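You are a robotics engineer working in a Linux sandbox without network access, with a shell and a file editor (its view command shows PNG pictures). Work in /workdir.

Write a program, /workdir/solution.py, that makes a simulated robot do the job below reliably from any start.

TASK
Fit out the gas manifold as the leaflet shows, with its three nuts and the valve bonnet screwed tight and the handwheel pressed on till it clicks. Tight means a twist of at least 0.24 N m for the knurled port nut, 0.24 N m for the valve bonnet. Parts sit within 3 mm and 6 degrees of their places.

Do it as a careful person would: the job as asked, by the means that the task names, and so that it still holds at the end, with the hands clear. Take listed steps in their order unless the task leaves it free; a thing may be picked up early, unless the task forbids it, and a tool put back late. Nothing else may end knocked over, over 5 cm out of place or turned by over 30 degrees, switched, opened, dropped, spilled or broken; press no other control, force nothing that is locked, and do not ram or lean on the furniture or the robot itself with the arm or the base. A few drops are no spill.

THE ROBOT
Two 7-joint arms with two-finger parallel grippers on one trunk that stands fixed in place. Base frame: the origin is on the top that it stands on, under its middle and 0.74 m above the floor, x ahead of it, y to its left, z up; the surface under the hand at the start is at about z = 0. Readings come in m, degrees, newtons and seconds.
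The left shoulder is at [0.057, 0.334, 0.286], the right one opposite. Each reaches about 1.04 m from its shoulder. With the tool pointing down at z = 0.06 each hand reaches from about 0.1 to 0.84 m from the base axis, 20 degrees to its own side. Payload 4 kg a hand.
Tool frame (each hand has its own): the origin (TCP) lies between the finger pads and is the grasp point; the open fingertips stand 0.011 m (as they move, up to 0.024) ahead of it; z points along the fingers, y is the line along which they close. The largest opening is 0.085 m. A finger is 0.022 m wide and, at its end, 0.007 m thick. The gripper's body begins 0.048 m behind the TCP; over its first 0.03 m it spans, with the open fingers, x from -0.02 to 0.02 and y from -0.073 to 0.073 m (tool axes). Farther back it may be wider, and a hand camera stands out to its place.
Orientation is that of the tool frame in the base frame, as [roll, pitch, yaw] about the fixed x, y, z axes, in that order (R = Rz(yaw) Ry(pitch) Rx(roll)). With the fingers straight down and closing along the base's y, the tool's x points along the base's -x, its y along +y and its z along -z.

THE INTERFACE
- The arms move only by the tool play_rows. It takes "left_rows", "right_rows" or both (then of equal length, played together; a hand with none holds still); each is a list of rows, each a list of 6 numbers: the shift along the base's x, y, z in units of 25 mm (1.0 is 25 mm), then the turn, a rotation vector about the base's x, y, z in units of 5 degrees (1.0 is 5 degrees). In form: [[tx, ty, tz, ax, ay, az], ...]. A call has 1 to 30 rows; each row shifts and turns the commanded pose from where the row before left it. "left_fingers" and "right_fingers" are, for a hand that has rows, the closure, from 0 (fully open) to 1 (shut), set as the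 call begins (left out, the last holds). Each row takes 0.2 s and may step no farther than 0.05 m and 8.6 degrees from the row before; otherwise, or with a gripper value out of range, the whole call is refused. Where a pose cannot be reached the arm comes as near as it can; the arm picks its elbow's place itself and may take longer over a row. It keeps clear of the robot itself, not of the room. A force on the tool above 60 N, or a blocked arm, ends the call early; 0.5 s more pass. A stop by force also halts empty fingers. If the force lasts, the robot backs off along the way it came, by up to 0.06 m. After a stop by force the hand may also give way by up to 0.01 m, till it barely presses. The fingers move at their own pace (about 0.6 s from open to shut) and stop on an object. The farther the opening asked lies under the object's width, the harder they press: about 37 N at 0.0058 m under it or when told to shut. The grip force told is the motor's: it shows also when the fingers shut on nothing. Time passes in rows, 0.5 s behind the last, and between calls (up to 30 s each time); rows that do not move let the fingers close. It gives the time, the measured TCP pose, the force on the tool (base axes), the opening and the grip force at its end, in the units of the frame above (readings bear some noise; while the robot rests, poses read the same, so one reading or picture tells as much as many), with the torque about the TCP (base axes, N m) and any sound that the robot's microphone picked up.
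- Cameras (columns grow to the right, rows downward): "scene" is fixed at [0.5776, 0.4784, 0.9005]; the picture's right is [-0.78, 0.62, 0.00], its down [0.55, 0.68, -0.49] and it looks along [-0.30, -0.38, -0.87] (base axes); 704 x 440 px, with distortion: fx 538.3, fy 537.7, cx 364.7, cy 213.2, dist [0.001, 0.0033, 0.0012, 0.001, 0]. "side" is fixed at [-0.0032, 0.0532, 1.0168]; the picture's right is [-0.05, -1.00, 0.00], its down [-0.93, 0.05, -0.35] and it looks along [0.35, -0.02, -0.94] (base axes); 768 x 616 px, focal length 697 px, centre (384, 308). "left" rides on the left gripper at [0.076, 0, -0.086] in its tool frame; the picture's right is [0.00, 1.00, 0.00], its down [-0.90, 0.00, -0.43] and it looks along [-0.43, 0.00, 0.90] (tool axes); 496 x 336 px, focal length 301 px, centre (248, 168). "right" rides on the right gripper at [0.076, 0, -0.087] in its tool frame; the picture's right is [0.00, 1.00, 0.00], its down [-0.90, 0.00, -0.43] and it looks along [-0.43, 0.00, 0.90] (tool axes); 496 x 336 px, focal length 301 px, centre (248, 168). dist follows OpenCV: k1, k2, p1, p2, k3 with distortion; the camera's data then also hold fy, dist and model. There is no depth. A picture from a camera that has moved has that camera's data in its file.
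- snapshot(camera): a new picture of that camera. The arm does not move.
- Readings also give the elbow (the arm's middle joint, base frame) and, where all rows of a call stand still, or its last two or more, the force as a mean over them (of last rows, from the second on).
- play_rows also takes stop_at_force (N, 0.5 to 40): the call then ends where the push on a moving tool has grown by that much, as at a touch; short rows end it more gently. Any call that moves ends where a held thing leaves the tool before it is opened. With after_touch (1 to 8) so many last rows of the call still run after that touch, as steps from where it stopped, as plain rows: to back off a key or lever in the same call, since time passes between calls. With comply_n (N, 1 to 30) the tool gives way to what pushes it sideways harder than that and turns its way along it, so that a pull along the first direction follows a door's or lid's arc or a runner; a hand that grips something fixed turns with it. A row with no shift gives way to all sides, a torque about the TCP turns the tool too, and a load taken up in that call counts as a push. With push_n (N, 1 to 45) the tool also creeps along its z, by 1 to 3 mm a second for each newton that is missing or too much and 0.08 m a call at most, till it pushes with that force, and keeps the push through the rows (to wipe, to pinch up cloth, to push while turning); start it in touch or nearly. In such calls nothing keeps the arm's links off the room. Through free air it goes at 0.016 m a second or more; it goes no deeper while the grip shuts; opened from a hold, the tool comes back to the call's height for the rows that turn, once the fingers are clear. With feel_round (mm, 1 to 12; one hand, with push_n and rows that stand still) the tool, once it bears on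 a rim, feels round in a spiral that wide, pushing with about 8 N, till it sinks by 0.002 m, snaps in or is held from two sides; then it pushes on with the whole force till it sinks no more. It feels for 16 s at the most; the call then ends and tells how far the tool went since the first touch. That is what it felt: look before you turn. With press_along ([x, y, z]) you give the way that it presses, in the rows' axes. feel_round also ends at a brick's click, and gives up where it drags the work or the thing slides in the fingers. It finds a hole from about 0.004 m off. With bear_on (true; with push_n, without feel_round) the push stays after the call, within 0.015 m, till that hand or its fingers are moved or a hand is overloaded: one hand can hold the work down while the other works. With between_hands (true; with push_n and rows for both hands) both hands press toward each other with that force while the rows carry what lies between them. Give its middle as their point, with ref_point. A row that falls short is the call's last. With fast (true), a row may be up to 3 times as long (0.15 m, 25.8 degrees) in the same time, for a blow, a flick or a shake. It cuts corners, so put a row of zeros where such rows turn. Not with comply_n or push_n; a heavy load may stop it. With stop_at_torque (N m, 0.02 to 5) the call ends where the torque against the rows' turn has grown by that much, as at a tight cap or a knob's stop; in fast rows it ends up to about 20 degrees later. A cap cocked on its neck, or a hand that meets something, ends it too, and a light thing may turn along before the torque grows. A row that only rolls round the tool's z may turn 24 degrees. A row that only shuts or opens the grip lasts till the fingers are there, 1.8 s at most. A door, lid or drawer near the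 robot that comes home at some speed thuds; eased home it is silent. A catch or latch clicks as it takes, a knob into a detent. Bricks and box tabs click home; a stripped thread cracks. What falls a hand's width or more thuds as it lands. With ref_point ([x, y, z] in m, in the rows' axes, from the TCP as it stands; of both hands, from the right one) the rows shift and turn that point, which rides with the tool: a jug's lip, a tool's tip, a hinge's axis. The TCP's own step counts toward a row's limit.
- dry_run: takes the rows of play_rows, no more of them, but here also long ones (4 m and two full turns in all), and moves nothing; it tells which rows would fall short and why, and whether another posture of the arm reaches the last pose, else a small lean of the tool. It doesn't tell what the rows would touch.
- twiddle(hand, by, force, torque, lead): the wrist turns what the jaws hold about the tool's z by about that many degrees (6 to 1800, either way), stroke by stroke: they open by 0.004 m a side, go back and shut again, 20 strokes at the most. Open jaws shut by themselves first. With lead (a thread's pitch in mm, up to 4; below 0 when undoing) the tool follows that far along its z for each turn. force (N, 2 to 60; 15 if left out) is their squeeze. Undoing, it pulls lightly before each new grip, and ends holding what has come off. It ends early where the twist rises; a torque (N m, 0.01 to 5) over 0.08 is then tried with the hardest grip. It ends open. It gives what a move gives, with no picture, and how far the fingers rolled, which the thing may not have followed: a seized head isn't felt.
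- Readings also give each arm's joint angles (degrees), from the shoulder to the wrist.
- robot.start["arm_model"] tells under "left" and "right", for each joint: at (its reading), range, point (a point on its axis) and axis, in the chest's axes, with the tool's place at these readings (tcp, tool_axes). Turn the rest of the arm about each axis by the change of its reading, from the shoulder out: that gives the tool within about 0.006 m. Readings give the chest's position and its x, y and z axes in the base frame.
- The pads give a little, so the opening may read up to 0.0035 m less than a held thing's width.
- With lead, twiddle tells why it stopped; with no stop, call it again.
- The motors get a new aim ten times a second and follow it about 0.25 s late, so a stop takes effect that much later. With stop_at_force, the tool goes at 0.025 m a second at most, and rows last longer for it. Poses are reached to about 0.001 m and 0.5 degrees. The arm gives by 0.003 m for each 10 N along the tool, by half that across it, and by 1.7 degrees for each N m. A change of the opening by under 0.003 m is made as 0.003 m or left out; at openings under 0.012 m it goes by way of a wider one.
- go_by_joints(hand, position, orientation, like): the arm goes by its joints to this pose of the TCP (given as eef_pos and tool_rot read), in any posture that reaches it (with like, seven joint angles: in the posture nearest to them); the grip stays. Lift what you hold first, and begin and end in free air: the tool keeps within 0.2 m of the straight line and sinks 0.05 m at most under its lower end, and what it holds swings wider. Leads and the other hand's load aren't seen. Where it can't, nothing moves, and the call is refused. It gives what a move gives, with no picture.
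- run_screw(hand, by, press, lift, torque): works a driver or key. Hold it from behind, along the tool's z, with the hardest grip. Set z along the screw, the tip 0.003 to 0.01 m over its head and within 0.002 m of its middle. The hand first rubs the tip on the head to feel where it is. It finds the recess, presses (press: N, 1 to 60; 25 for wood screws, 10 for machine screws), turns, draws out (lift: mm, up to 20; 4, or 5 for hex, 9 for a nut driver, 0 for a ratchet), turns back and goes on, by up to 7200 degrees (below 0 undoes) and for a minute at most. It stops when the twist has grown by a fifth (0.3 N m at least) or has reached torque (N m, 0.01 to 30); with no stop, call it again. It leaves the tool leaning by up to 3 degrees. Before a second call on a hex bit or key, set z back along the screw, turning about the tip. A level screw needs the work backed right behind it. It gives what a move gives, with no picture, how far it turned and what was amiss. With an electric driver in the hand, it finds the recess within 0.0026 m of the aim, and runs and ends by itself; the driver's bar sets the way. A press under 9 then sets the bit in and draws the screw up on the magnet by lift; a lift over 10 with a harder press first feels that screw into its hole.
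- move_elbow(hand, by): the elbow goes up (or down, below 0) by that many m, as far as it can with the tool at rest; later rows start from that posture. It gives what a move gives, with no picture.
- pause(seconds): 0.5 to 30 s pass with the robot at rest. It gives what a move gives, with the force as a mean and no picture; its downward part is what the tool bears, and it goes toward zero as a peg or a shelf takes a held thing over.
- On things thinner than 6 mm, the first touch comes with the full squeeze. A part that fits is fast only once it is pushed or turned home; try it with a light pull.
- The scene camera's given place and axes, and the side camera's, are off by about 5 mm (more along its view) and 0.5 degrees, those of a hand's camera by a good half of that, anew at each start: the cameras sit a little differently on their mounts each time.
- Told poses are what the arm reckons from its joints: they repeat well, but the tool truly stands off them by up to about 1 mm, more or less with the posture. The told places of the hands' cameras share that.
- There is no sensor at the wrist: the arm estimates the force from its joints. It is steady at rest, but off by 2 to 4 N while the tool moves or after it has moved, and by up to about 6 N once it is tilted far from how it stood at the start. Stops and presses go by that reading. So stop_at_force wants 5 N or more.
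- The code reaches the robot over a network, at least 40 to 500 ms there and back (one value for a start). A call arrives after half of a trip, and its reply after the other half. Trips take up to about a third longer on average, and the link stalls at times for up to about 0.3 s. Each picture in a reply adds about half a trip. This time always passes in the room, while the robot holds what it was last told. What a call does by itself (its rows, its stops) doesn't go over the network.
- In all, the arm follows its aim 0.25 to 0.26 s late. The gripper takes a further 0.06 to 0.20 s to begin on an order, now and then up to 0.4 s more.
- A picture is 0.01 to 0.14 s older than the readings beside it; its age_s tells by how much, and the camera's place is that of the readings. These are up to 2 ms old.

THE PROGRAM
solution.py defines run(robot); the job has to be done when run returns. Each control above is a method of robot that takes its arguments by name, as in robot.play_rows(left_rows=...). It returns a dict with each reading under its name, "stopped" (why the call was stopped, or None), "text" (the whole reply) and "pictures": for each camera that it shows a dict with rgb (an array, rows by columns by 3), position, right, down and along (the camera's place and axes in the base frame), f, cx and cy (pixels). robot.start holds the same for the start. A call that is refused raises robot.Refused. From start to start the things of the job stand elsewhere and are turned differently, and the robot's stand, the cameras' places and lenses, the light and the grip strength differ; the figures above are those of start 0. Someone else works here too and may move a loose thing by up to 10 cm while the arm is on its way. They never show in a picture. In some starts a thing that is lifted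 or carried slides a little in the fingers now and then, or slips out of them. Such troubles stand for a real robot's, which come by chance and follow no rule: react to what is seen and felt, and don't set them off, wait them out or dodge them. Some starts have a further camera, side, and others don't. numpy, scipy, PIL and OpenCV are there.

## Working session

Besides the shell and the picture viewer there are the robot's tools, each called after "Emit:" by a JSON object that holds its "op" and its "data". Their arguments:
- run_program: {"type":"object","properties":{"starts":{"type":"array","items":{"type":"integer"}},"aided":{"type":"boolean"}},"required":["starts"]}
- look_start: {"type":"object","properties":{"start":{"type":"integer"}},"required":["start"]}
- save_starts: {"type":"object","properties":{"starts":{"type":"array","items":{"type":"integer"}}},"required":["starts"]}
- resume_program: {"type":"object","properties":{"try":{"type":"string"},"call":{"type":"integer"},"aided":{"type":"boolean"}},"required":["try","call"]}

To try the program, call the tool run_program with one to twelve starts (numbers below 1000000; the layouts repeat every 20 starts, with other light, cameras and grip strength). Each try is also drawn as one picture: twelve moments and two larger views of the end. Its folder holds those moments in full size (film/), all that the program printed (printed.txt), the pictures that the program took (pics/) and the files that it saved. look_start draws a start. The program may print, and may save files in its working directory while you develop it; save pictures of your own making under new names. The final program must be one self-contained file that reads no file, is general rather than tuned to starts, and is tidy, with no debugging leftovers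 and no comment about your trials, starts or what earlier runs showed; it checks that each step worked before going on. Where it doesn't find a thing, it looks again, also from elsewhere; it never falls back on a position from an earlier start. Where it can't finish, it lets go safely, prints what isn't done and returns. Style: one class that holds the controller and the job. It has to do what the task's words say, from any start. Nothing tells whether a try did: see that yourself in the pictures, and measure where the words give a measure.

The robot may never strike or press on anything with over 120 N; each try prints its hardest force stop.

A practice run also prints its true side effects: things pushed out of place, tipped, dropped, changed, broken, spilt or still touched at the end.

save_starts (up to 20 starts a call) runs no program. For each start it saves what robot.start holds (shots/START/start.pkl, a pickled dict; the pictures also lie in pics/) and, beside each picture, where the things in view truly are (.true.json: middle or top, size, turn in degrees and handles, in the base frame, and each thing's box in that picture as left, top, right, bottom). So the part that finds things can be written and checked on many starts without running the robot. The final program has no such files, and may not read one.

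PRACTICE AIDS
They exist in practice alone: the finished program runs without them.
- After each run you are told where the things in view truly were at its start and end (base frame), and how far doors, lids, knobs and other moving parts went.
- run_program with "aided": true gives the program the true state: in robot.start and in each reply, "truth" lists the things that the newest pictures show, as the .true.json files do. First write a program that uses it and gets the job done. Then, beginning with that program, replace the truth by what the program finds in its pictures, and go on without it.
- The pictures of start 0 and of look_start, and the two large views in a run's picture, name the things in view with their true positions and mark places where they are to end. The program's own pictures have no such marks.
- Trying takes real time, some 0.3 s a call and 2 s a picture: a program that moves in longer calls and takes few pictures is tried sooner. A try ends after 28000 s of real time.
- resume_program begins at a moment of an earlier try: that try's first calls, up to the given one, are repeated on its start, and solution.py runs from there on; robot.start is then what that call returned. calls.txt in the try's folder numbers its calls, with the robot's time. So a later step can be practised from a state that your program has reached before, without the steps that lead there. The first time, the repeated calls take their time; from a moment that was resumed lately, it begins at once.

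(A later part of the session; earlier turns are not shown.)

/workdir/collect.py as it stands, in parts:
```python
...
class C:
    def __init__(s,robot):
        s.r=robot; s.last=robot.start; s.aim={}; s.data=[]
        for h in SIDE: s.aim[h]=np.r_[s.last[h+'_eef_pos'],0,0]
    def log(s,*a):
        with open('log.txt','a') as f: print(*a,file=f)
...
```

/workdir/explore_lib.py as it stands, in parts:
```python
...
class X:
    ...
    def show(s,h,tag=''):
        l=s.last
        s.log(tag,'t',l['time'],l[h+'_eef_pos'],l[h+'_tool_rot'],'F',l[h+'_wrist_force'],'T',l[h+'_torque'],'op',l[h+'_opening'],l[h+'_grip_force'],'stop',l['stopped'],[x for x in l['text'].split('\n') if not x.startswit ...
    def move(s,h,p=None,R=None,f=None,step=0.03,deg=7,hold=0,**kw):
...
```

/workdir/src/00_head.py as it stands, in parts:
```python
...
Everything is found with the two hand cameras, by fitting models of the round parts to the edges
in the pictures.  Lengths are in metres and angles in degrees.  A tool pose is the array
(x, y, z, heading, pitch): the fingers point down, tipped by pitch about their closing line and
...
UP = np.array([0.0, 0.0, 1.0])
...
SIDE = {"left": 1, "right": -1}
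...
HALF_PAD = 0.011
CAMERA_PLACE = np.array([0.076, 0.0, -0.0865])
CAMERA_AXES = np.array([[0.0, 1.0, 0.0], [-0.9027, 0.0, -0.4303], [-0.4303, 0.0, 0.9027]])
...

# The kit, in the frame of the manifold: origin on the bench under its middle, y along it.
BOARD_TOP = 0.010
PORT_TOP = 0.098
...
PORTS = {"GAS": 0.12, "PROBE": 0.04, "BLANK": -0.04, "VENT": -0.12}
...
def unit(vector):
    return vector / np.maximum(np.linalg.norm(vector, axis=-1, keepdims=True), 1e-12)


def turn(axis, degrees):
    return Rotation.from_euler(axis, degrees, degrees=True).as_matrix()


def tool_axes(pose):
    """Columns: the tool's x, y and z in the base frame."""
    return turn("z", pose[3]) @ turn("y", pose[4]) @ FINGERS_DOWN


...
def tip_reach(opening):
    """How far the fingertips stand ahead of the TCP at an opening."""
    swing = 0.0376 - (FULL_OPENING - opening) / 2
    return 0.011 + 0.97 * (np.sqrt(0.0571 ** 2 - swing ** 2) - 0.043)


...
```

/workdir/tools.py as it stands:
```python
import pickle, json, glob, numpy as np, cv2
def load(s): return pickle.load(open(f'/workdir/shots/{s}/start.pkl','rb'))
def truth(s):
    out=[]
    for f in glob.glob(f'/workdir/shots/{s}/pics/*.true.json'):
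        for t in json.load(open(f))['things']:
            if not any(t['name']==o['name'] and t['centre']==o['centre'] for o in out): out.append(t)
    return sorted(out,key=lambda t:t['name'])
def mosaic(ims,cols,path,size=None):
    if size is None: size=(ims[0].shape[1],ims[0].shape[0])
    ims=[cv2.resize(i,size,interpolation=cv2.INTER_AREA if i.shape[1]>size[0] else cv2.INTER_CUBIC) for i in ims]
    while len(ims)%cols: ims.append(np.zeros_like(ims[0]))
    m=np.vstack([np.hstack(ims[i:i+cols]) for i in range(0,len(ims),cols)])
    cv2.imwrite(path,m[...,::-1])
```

View /workdir/tmp/a.png

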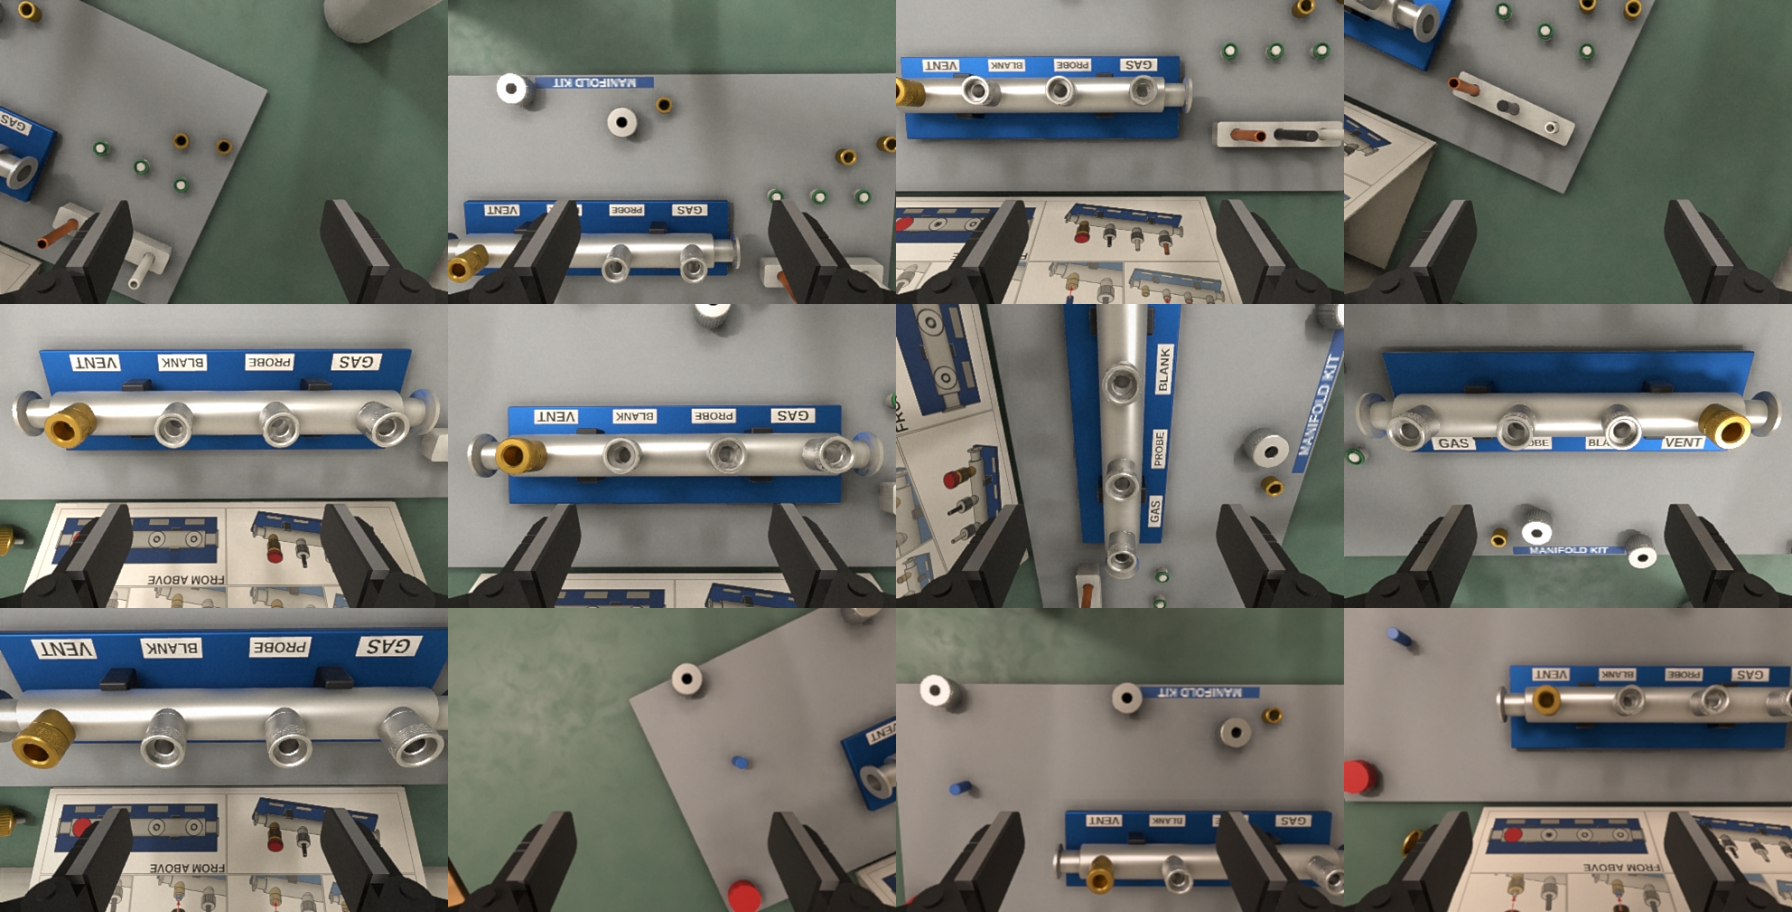

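View /workdir/tmp/b.png

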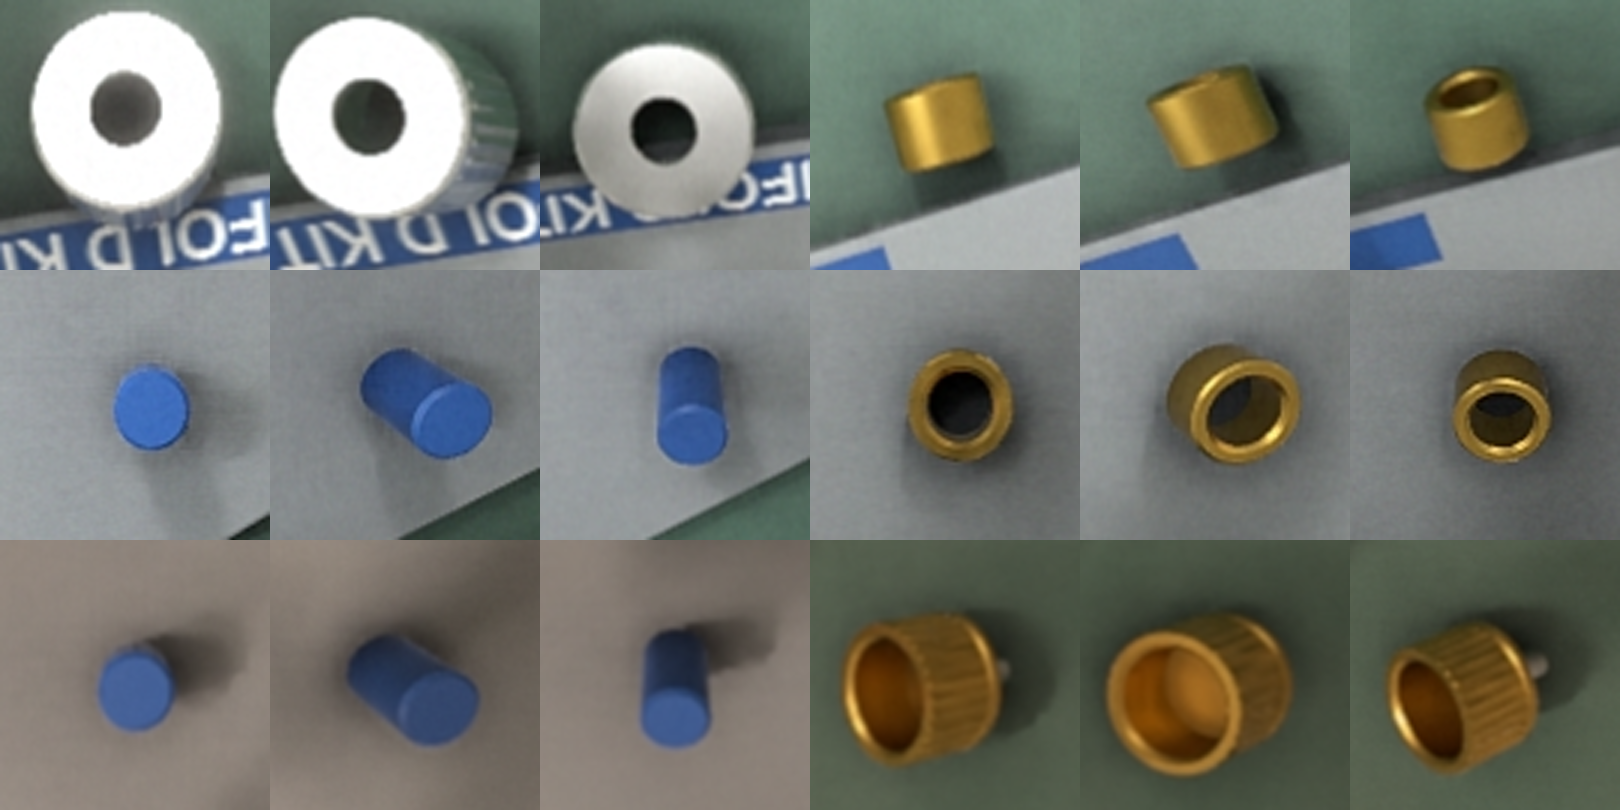

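```bash
cd /workdir; cat > src/10_shapes.py <<'EOF'

def shape(outline, creases, colour=None):
    """A solid of revolution from its section, given in mm as (radius, height) counter-clockwise."""
    section = np.array(outline, float) / 1000
    sides = np.roll(section, -1, axis=0) - section
    return SimpleNamespace(
        section=section, normals=unit(sides[:, ::-1] * (1, -1)), creases=creases, colour=colour,
        radius=section[:, 0].max(), foot=section[:, 1].min(), top=section[:, 1].max(),
        solid=cv2.erode(cv2.fillPoly(np.zeros((400, 120), np.uint8),
                                     [np.round(section * 4000 + (0, 200)).astype(np.int32)], 1),
                        np.ones((3, 3))) > 0)


TUBE_SECTION = [(4.2, -39), (6, -39), (6, 39), (4.2, 39)]
SHAPES = {
    "port": shape([(6.7, -20), (13, -20), (13, 0), (10.6, 0), (10.6, -6), (6.7, -6)], (2, 3, 5)),
    "vent": shape([(7.7, -20), (13, -20), (13, 0), (7.7, 0)], (2, 3), "brass"),
    "ring": shape([(8.1 + 1.9 * np.cos(a), 1.9 * np.sin(a))
                   for a in np.radians(np.arange(0, 360, 30))], (), "green"),
    "ferrule": shape([(6.7, -7), (9.8, -7), (9.8, 7), (6.7, 7)], (0, 1, 2, 3), "brass"),
    "copper pipe": shape(TUBE_SECTION, (0, 1, 2, 3), "copper"),
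    "ceramic tube": shape(TUBE_SECTION, (0, 1, 2, 3), "white"),
    "blanking rod": shape([(0, -39), (6, -39), (6, 39), (0, 39)], (1, 2), "black"),
    "nut": shape([(14, -12), (18, -12), (18, 12), (7, 12), (7, 8), (14, 8)], (0, 1, 2, 3)),
    "poppet": shape([(0, -13.5), (7, -13.5), (7, 13.5), (0, 13.5)], (1, 2), "blue"),
    "bonnet": shape([(14, -21), (18, -21), (18, 3), (8, 3), (8, 9), (4, 9), (4, 21), (0, 21),
                     (0, 0), (14, 0)], (0, 1, 2, 4, 6), "brass"),
    "handwheel": shape([(0, -9), (21, -9), (21, 9), (0, 9)], (1, 2), "red"),
}


def body(kind, centre, axis=UP):
    return SimpleNamespace(kind=kind, shape=SHAPES[kind], centre=np.array(centre, float),
                           axis=unit(np.array(axis, float)), score=0.0)


def cross_axes(axis):
    """Two unit vectors at right angles to the axis and to each other."""
    first = unit(np.cross(axis, (1.0, 0.0, 0.0) if abs(axis[0]) < 0.9 else (0.0, 1.0, 0.0)))
    return first, np.cross(axis, first)


def inside(thing, points):
    offset = points - thing.centre
    height = offset @ thing.axis
    radius = np.sqrt(np.maximum((offset ** 2).sum(-1) - height ** 2, 0))
    rows = np.clip(np.round(height * 4000) + 200, 0, 399).astype(int)
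    return thing.shape.solid[rows, np.minimum(np.round(radius * 4000), 119).astype(int)]

EOF
cat > src/20_vision.py <<'EOF'
    # ------------------------------------------------------------------ pictures

    def make_view(self, hand, reply):
        """A hand camera's picture with its place corrected by the calibration."""
        picture = reply["pictures"][hand]
        told = np.array([picture[key] for key in ("right", "down", "along")], float)
        view = SimpleNamespace(
            hand=hand, told_place=np.array(picture["position"], float),
            told_axes=Rotation.from_matrix(told).as_matrix(), focal=picture["f"],
            middle=np.array([picture["cx"], picture["cy"]]) - 0.5,
            tcp=np.array(reply[hand + "_eef_pos"], float), opening=reply[hand + "_opening"],
            raw=picture["rgb"].astype(np.float32), tints={})
        view.tool = view.told_axes.T @ CAMERA_AXES
        self.apply_calibration(view)
        return view

    def apply_calibration(self, view):
        mount = self.mount[view.hand]
        view.place = view.told_place + view.tool @ mount[:3]
        view.axes = view.told_axes @ Rotation.from_rotvec(view.tool @ mount[3:]).as_matrix().T
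        view.rgb = cv2.GaussianBlur(view.raw * self.white[view.hand], (0, 0), 0.6)

    @staticmethod
    def project(view, points):
        local = (points - view.place) @ view.axes.T
        return view.middle + view.focal * local[..., :2] / np.maximum(local[..., 2:], 1e-3)

    @staticmethod
    def rays(view, pixels):
        flat = (np.asarray(pixels, float) - view.middle) / view.focal
        return np.concatenate([flat, np.ones_like(flat[..., :1])], axis=-1) @ view.axes

    def point_at_height(self, view, pixels, height):
        rays = self.rays(view, pixels)
        return view.place + rays * ((height - view.place[2]) / np.minimum(rays[..., 2:], -1e-3))

    def in_sight(self, view, points, margin=4):
        """Which points lie in the picture and are not hidden by the fingers."""
        pixels = self.project(view, points)
        seen = ((pixels > margin) & (pixels < np.array(view.raw.shape[1::-1]) - margin)).all(-1)
        eye = (view.place - view.tcp) @ view.tool
        way = (points - view.place) @ view.tool
        for plane in (HALF_PAD + 0.001, 0.0, -HALF_PAD - 0.001):
            share = (plane - eye[0]) / np.minimum(way[..., 0], -1e-9)
            out = np.abs(eye[1] + share * way[..., 1]) - view.opening / 2
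            back = tip_reach(view.opening) + 0.001 - (eye[2] + share * way[..., 2])
            seen &= ~((share < 1) & (back > 0) & (out > 0.0008) & (out < 0.011 + 0.8 * back))
        return seen

    @staticmethod
    def tint(view, colour):
        """How much each pixel looks like a colour, from 0 to 1."""
        if colour not in view.tints:
            red, green, blue = np.moveaxis(np.log(view.rgb + 8), -1, 0)
            grey = (red + green + blue) / 3
            light = grey - np.median(grey)
            plain = 0.25 - np.abs(red - green) - np.abs(blue - green)
            evidence = {
                "brass": lambda: np.minimum(green - blue - 0.3, 2 * (red - green + 0.05)),
                "copper": lambda: np.minimum(red - green - 0.3, green - blue - 0.1),
                "red": lambda: np.minimum(red - green - 0.5, 0.4 - np.abs(green - blue)),
                "blue": lambda: np.minimum(blue - red - 0.35, 2 * (blue - green - 0.12)),
                "green": lambda: np.minimum(green - red - 0.35, 2 * (green - blue - 0.08)),
                "white": lambda: np.minimum(light - 0.15, plain),
                "black": lambda: np.minimum(-light - 0.45, plain + 0.1),
            }[colour]()
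            view.tints[colour] = np.clip(0.5 + 3 * evidence, 0, 1).astype(np.float32)
        return view.tints[colour]

    # ------------------------------------------------------------------ fitting models to edges

    @staticmethod
    def contour(thing, eye):
        """Points on the edges of a thing seen from eye: place, tangent, outward, on its outline."""
        form, axis = thing.shape, thing.axis
        first, second = cross_axes(axis)
        toward = unit((eye - thing.centre) - axis * ((eye - thing.centre) @ axis))
        groups = []
        for index, (radius, height) in enumerate(form.section):
            if radius == 0:
                continue
            before, after = form.normals[index - 1], form.normals[index]
            angles = np.linspace(0, 2 * np.pi, int(20 + 2000 * radius), endpoint=False)[:, None]
            out = np.cos(angles) * first + np.sin(angles) * second
            points = thing.centre + radius * out + height * axis
            facing = [((r * out + z * axis) * (eye - points)).sum(1) > 0 for r, z in (before, after)]
            rim = facing[0] != facing[1]
            keep = rim | (facing[0] & (index in form.creases))
            if before[0] * after[1] > before[1] * after[0]:
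                normals = (before[0] + after[0]) * out + (before[1] + after[1]) * axis
                groups.append((points[keep], np.cross(axis, out[keep]), normals[keep], rim[keep]))
            heights = np.arange(height + 0.0015, form.section[(index + 1) % len(form.section), 1]
                                - 0.001, 0.002)[:, None]
            lean = radius / max((eye - thing.centre) @ toward, radius)
            if after[0] > 0.99 and lean < 0.5:
                for side in (1, -1):
                    out = lean * toward + side * np.sqrt(1 - lean ** 2) * np.cross(axis, toward)
                    ones = np.ones_like(heights)
                    groups.append((thing.centre + radius * out + heights * axis, ones * axis,
                                   ones * out, ones[:, 0] > 0))
        points, tangents, normals, rim = (np.concatenate(column) for column in zip(*groups))
        line = unit(eye - points)[:, None] * np.geomspace(0.001, 0.08, 40)[:, None]
        seen = ~inside(thing, points[:, None] + line).any(1)
        rim &= ~inside(thing, points[:, None] - line).any(1)
        return points[seen], tangents[seen], normals[seen], rim[seen]

    def edges(self, view, thing, span, blockers=()):
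        """Edge strength across each contour point, and how its pixel moves with the point."""
        points, tangents, normals, outline = self.contour(thing, view.place)
        seen = self.in_sight(view, points)
        for blocker in blockers:
            line = np.linspace(0.01, 0.7, 90)[:, None] * (view.place - points)[:, None]
            seen &= ~inside(blocker, points[:, None] + line).any(1)
        points, tangents, normals, outline = (a[seen] for a in (points, tangents, normals, outline))
        offsets = np.arange(-span, span + 0.01, EDGE_STEP)
        if len(points) == 0:
            return SimpleNamespace(points=points, slope=points, offsets=offsets,
                                   strength=np.zeros((0, len(offsets))))
        pixels = self.project(view, points)
        along = unit(self.project(view, points + 1e-4 * tangents) - pixels)
        across = along[:, ::-1] * (1, -1)
        outward = self.project(view, points + 1e-4 * normals) - pixels
        across *= np.where((across * outward).sum(1) < 0, -1, 1)[:, None]
        slope = np.stack([((self.project(view, points + 1e-5 * step) - pixels) * across).sum(1)
                          for step in np.eye(3)], axis=1) / 1e-5

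        def sample(image, shift, aside=0.0):
            grid = (pixels + aside * along)[:, None] + (offsets + shift)[:, None] * across[:, None]
            return cv2.remap(image, grid.astype(np.float32), None, cv2.INTER_LINEAR,
                             borderMode=cv2.BORDER_REPLICATE)

        step = sum(sample(view.rgb, 0.75, aside) - sample(view.rgb, -0.75, aside)
                   for aside in (-1.0, 0.0, 1.0)) / 3
        contrast = np.linalg.norm(step, axis=2) / (sample(view.rgb, 0).mean(2) + 60)
        strength = contrast ** 2 / (contrast ** 2 + 0.1 ** 2) + 0.1 * np.minimum(contrast, 1)
        if thing.shape.colour:
            tint = self.tint(view, thing.shape.colour)
            inner, outer = sample(tint, -1.75), sample(tint, 1.75)
            strength *= np.where(outline[:, None], 0.25 + 0.75 * np.clip(inner - outer, 0, 1),
                                 0.4 + 0.4 * np.maximum(inner, outer))
        return SimpleNamespace(points=points, slope=slope, offsets=offsets, strength=strength)

    @staticmethod
    def nearest_edges(edges, reach):
        """For each contour point: the pixels to the likeliest edge, and that edge's strength."""
        strength, offsets = edges.strength, edges.offsets
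        left, middle, right = strength[:, :-2], strength[:, 1:-1], strength[:, 2:]
        merit = middle * ((middle >= left) & (middle > right)) \
            * np.exp(-0.5 * (offsets[1:-1] / reach) ** 2)
        best = (np.arange(len(merit)), merit.argmax(1))
        bend = np.minimum(left[best] - 2 * middle[best] + right[best], -1e-9)
        fine = np.clip(0.5 * (left[best] - right[best]) / bend, -0.5, 0.5)
        return offsets[1:-1][best[1]] + EDGE_STEP * fine, merit[best]

    def best_shift(self, views, things, shifts):
        """Of the given shifts of the things, the one that lays them best on the edges."""
        nearest = min(np.linalg.norm(view.place - things[0].centre) for view in views)
        span = np.ceil(1.3 * np.abs(shifts).max() * views[0].focal / nearest) + 2
        found = [self.edges(view, thing, span) for view in views for thing in things]
        strength = np.concatenate([edges.strength for edges in found])
        if len(strength) < 12:
            return np.zeros(3), 0.0
        slope = np.concatenate([edges.slope for edges in found])
        columns = np.clip(np.round((slope @ shifts.T + span) / EDGE_STEP), 0, strength.shape[1] - 1)
        scores = np.take_along_axis(strength, columns.astype(int), axis=1).mean(0)
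        return shifts[scores.argmax()], scores.max()

    def refine(self, views, thing, spread, tilt_spread, blockers=()):
        """Fit a thing to the edges near it; the spreads tell how far it may be from where it is."""
        fitted = body(thing.kind, thing.centre, thing.axis)
        prior = np.zeros((5, 5))
        prior[:3, :3] = np.linalg.inv(spread @ spread.T)
        prior[3:, 3:] = np.eye(2) / np.radians(tilt_spread) ** 2
        for reach in (2.5, 2.0, 1.5, 1.5, 1.0, 1.0):
            found = [self.edges(view, fitted, 5, blockers) for view in views]
            points = np.concatenate([edges.points for edges in found])
            if len(points) < 12:
                fitted.score = 0.0
                return fitted
            slope = np.concatenate([edges.slope for edges in found])
            miss, weight = np.hstack([self.nearest_edges(edges, reach) for edges in found])
            tips = np.array(cross_axes(fitted.axis))
            design = np.hstack([slope, np.cross(points - fitted.centre, slope) @ tips.T])
            gone = np.r_[fitted.centre - thing.centre, tips @ np.cross(thing.axis, fitted.axis)]
            weighted = design.T * weight / EDGE_NOISE ** 2
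            step = np.linalg.solve(weighted @ design + prior, weighted @ miss - prior @ gone)
            fitted.centre = fitted.centre + step[:3]
            fitted.axis = unit(fitted.axis + np.cross(step[3:] @ tips, fitted.axis))
            fitted.score = weight.mean()
        return fitted

    # ------------------------------------------------------------------ the manifold and the cameras

    def kit_point(self, x, y, z):
        return self.kit_origin + turn("z", self.kit_yaw) @ (x, y, z)

    def kit_coordinates(self, points):
        return (points - self.kit_origin) @ turn("z", self.kit_yaw)

    def port(self, name):
        return body("vent" if name == "VENT" else "port", self.kit_point(0, PORTS[name], PORT_TOP))

    def adjust(self, views):
        """Fit the manifold's place and the camera's mounting to views of the four ports."""
        hand = views[0].hand
        prior = np.diag(1 / np.array([0.003] * 3 + [0.006] * 3 + [0.05, 0.05, 0.0002, 0.1]) ** 2)
        for reach in (None, None, 2.0, 1.5, 1.0, 1.0, 1.0):
            ports = [self.port(name) for name in PORTS]
            designs, misses, weights = [], [], []
            for view in views:
                if reach is None:
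                    shift = self.best_shift([view], ports, grid(0.010, 0.0005) @ view.axes)[0]
                for port in ports:
                    edges = self.edges(view, port, 4)
                    miss, weight = self.nearest_edges(edges, reach or 1.0)
                    if reach is None:
                        miss, weight = edges.slope @ shift, np.full(len(miss), 0.05)
                    designs.append(np.hstack([
                        -edges.slope @ view.tool,
                        -np.cross(edges.points - view.place, edges.slope) @ view.tool, edges.slope,
                        np.cross(edges.points - self.kit_origin, edges.slope)[:, 2:]]))
                    misses.append(miss)
                    weights.append(weight)
            design, miss, weight = (np.concatenate(a) for a in (designs, misses, weights))
            gone = np.r_[self.mount[hand], 0, 0, self.kit_origin[2], 0]
            weighted = design.T * weight / EDGE_NOISE ** 2
            step = np.linalg.solve(weighted @ design + prior, weighted @ miss - prior @ gone)
            self.mount[hand] = self.mount[hand] + step[:6]
            self.kit_origin = self.kit_origin + step[6:9]
            self.kit_yaw += np.degrees(step[9])
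            for view in views:
                self.apply_calibration(view)
        return weight.mean()

EOF
cat >> src/00_head.py <<'EOF'

def grid(reach, step, heights=(0.0,)):
    """Shifts on a level square grid, repeated at the given heights."""
    line = np.arange(-reach, reach + step / 2, step)
    return np.array(list(itertools.product(line, line, heights)))

EOF
sed -i 's/^# The kit, in/# Edge fitting, in pixels.\nEDGE_STEP = 0.5\nEDGE_NOISE = 1.5\n\n# The kit, in/' src/00_head.py
cat > off.py <<'EOF'
from tools import *
src=open('src/00_head.py').read()+open('src/10_shapes.py').read()+'class V:\n'+open('src/20_vision.py').read()
import os
if os.path.exists('src/30_find.py'): src+=open('src/30_find.py').read()
exec(compile(src,'joined','exec'))
def setup(run,verbose=True):
    D=pickle.load(open(f'runs/{run}/data.pkl','rb')); j=V(); M=D[0][2]; j.M=M
    j.mount={h:np.zeros(6) for h in SIDE}; j.white={h:np.ones(3,np.float32) for h in SIDE}; j.cal={}
    for h in SIDE:
        j.kit_origin=np.r_[M[:2]+0.002,0]; j.kit_yaw=0.0
        vs=[j.make_view(h,r) for t,hh,r in D if t=='calib' and hh==h]
        px=j.project(vs[1],np.array([j.kit_point(-0.075,y,0.01) for y in np.linspace(-.15,.15,60)])).astype(int)
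        g=np.median(vs[1].raw[px[:,1],px[:,0]],0); j.white[h]=(g.mean()/g).astype(np.float32)
        for v in vs: j.apply_calibration(v)
        sc=j.adjust(vs); j.cal[h]=vs
        if verbose: print(run,h,'mount',(j.mount[h][:3]*1000).round(2),np.degrees(j.mount[h][3:]).round(2),'kit err',((j.kit_origin-np.r_[M[:2],0])*1000).round(2),round(j.kit_yaw,2),'score',sc.round(2),'grey',g)
    return j,D
def overlay(j,view,things,size=80,k=4,centre=None):
    u,v=j.project(view,things[0].centre if centre is None else centre); u,v=int(u),int(v)
    im=cv2.getRectSubPix(np.clip(view.raw,0,255).astype(np.uint8),(size+1,size+1),(u,v)); im=cv2.resize(im,None,fx=k,fy=k,interpolation=cv2.INTER_CUBIC)
    for t in things:
        P,_,_,o=j.contour(t,view.place); s=j.in_sight(view,P)
        for q,oo in zip(j.project(view,P[s]),o[s]):
            x,y=((q-(u,v)+size/2+0.5)*k-0.5).round().astype(int)
            if 0<=x<im.shape[1]-1 and 0<=y<im.shape[0]-1: im[y:y+2,x:x+2]=(255,0,255) if oo else (0,255,255)
    return im
def rectify(j,view,c,half=0.02,n=320):
    g=np.linspace(-half,half,n); P=np.stack(np.meshgrid(g,g,indexing='ij')+(np.zeros((n,n)),),-1)+c
    return cv2.remap(view.raw,j.project(view,P).astype(np.float32),None,cv2.INTER_CUBIC)
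EOF
python3 - <<'EOF'
from off import *
ims=[];acc={'port':[],'vent':[]}
for run in ('008_start1','008_start7'):
    j,D=setup(run)
    for h in SIDE:
        for v in j.cal[h]:
            row=[]
            for n in PORTS:
                p=j.port(n)
                if j.in_sight(v,p.centre,25):
                    f=j.refine([v],p,np.diag([.003,.003,1e-5]),0.01); row.append(((f.centre-p.centre)[:2]*1000).round(2).tolist()); acc[p.kind].append(rectify(j,v,f.centre,0.016))
            if run[-1]=='7': print(h,row)
    ims+=[overlay(j,v,[j.port('PROBE')],60,5) for v in j.cal['left']]
for k in acc:
    m=np.clip(np.mean(acc[k],0),0,255).astype(np.uint8); ims.append(m)
    G=np.mean([np.hypot(*np.gradient(a.mean(2))) for a in acc[k]],0); g=np.linspace(-16,16,320); r=np.hypot(*np.meshgrid(g,g))
    print(k,' '.join(f'{x:.1f}:{G[abs(r-x)<.1].mean():.1f}' for x in np.arange(6,15,0.3)))
mosaic(ims,6,'tmp/a.png',(280,280))
EOF
```

```text
Traceback (most recent call last):
  File "<stdin>", line 4, in <module>
  File "/workdir/off.py", line 11, in setup
    vs=[j.make_view(h,r) for t,hh,r in D if t=='calib' and hh==h]
        ~~~~~~~~~~~^^^^^
  File "joined", line 147, in make_view
KeyError: 'left_eef_pos'
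```

View /workdir/tmp/a.png

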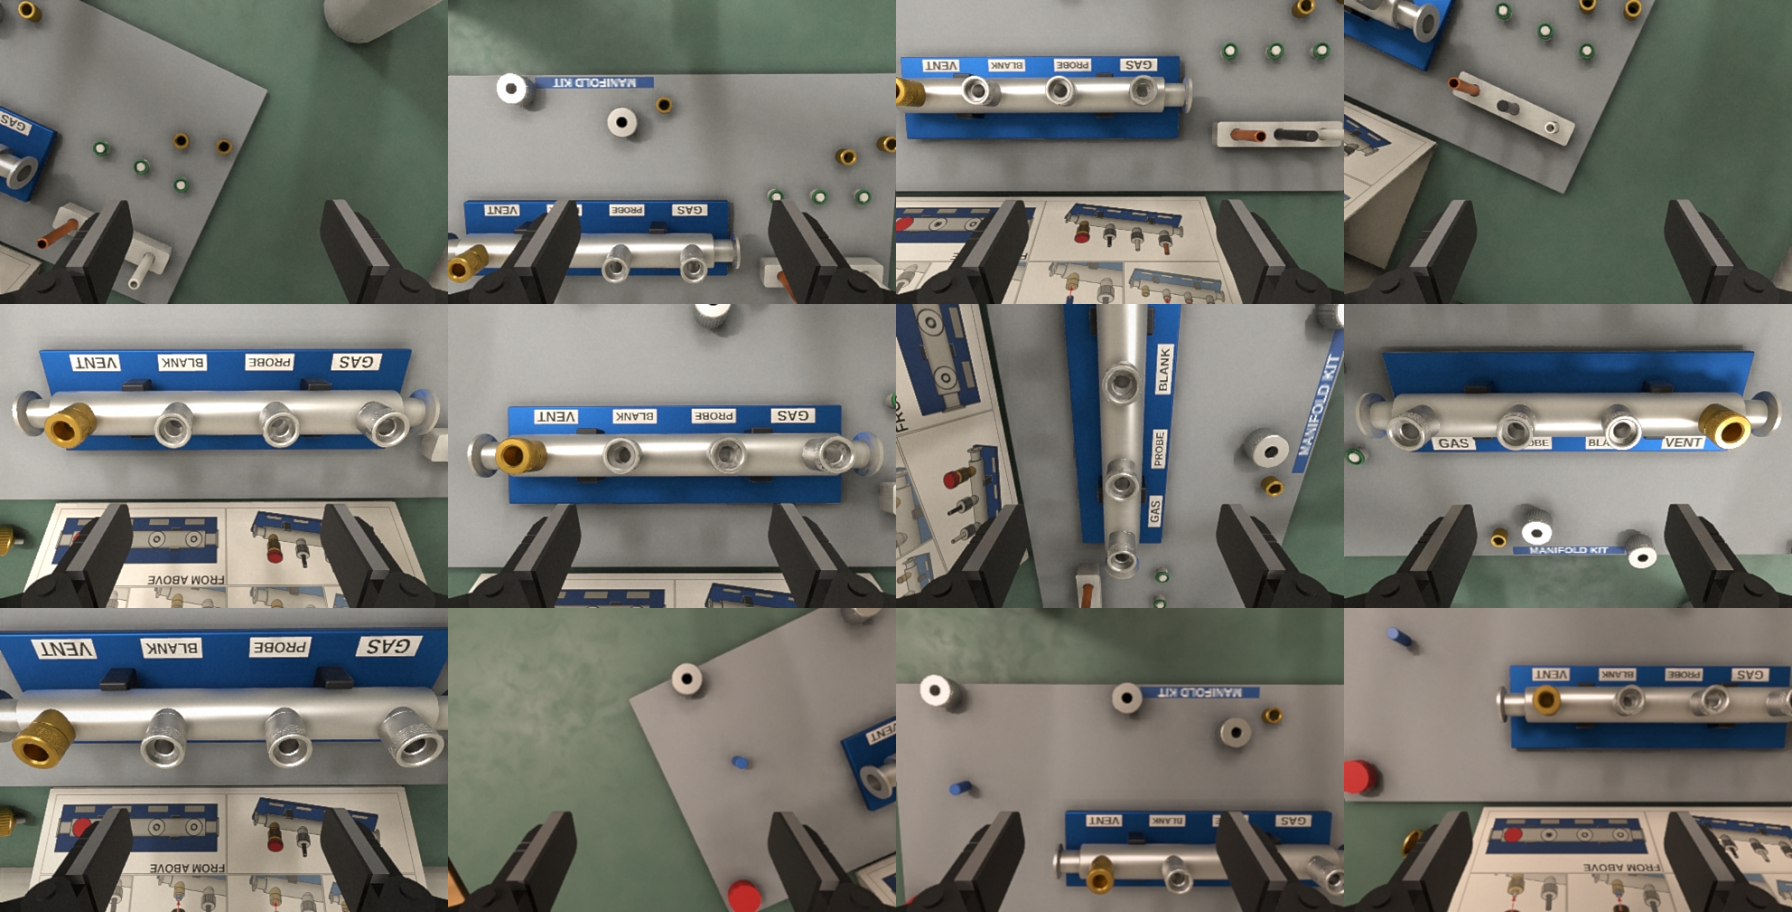

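```bash
cd /workdir; python3 - <<'EOF'
from tools import *
from scipy.spatial.transform import Rotation as Rot
D=pickle.load(open('runs/008_start7/data.pkl','rb')); r=D[1][2]; print(r.keys(), r['text'][:300])
A=[]
for s in range(20):
    d=load(s)
    for h in('left','right'):
        p=d['pictures'][h]; R=Rot.from_euler('xyz',d[h+'_tool_rot'],degrees=True).as_matrix()
        A.append(np.r_[(p['position']-d[h+'_eef_pos'])@R,p['along']@R,p['right']@R,p['f']])
A=np.array(A); np.set_printoptions(suppress=True,precision=5); print(A.mean(0),A.std(0),A.min(0),A.max(0),sep='\n')
EOF
```

```text
dict_keys(['stopped', 'text', 'taken', 'truth', 'pictures']) taken
[  0.07628  -0.00005  -0.08608  -0.43032   0.00013   0.90268  -0.00001
   1.       -0.00016 301.2    ]
[0.00031 0.00028 0.00032 0.0009  0.00082 0.00043 0.00089 0.      0.00078
 0.     ]
[  0.07565  -0.0006   -0.0865   -0.4329   -0.00115   0.9015   -0.0016
   1.       -0.002   301.2    ]
[  0.07735   0.0005   -0.08507  -0.42825   0.002     0.9036    0.00265
   1.00001   0.0017  301.2    ]
```

```bash
cd /workdir; python3 - <<'EOF'
from tools import *
import re
from scipy.spatial.transform import Rotation as Rot
exec(open('src/00_head.py').read())
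np.set_printoptions(suppress=True,precision=2,linewidth=150)
CP=np.array([0.0763,0,-0.0861])
for run in('008_start7','008_start1'):
  D=pickle.load(open(f'runs/{run}/data.pkl','rb')); M=D[0][2]
  L=[l for l in open(f'runs/{run}/log.txt')]
  errs=[np.array(re.findall(r'\[([^\]]*)\]',l)[1].split(),float) for l in L]
  def cp(target,heading,pitch,slant,dist):
        R=tool_axes([0,0,0,heading,pitch]); d=turn('z',heading)@turn('y',-slant)@(-UP)
        return np.r_[np.array(target)-d*dist-R@CAMERA_PLACE,heading,pitch]
  k=1;n=1;A=[];B=[]
  for h in SIDE:
    sd=SIDE[h]
    aims=[cp([x,sd*y+M[1],0],sd*(25 if y>.2 else 0),20,0,.36) for x,y in [(0.27,0.36),(0.27,0.10),(0.45,0.10),(0.45,0.36)]]+[cp(M,sd*a,b,c,d) for a,b,c,d in [(0,0,20,0.20),(0,25,0,0.20),(90,0,22,0.20),(180,0,20,0.20),(0,-15,38,0.17)]]
    for a in aims:
        p=D[n][2]['pictures'][h]; R=np.array([p['right'],p['down'],p['along']]).T@CAMERA_AXES
        e=(p['position']-R@CP-a[:3])*1000; A.append(e);B.append(errs[k])
        if run[-1]=='7' and h=='left': print('cam',e,'eef',errs[k],'rot',Rot.from_matrix(R@tool_axes(a).T).as_rotvec(degrees=True))
        k+=1;n+=1
    k+=1
  A=np.array(A);B=np.array(B); print('sd cam',A.std(0),'sd eef',B.std(0),'sd diff',(A-B).std(0))
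EOF
```

```text
cam [-0.22 -0.05 -0.19] eef [ 0.1 -0.2 -0. ] rot [0.08 0.13 0.19]
cam [ 0.13  0.18 -0.29] eef [ 0.4  0.2 -0.1] rot [-0.14 -0.06  0.06]
cam [ 0.02 -0.35  0.  ] eef [ 0.4 -0.4  0.3] rot [-0.15 -0.05  0.03]
cam [ 0.66 -0.65  0.02] eef [ 0.7 -0.8  0.3] rot [ 0.09 -0.17  0.14]
cam [ 0.54 -1.76  0.09] eef [ 0.4 -1.5 -0.3] rot [ 0.24 -0.03  0.14]
cam [ 0.1  -0.22 -0.15] eef [ 0.1 -0.3  0.1] rot [-0.16 -0.03 -0.02]
cam [-0.44  0.47 -0.09] eef [-0.2  0.  -0.6] rot [-0.04 -0.21  0.05]
cam [ 0.5   0.03 -0.75] eef [ 0.8  0.3 -0.7] rot [-0.12 -0.01  0.06]
cam [-1.03  0.1  -1.27] eef [-0.6 -0.2 -1.2] rot [-0.05  0.16 -0.21]
sd cam [0.5  0.71 0.6 ] sd eef [0.43 0.62 0.57] sd diff [0.17 0.24 0.26]
sd cam [0.48 0.72 0.5 ] sd eef [0.59 0.57 0.61] sd diff [0.33 0.33 0.32]
```

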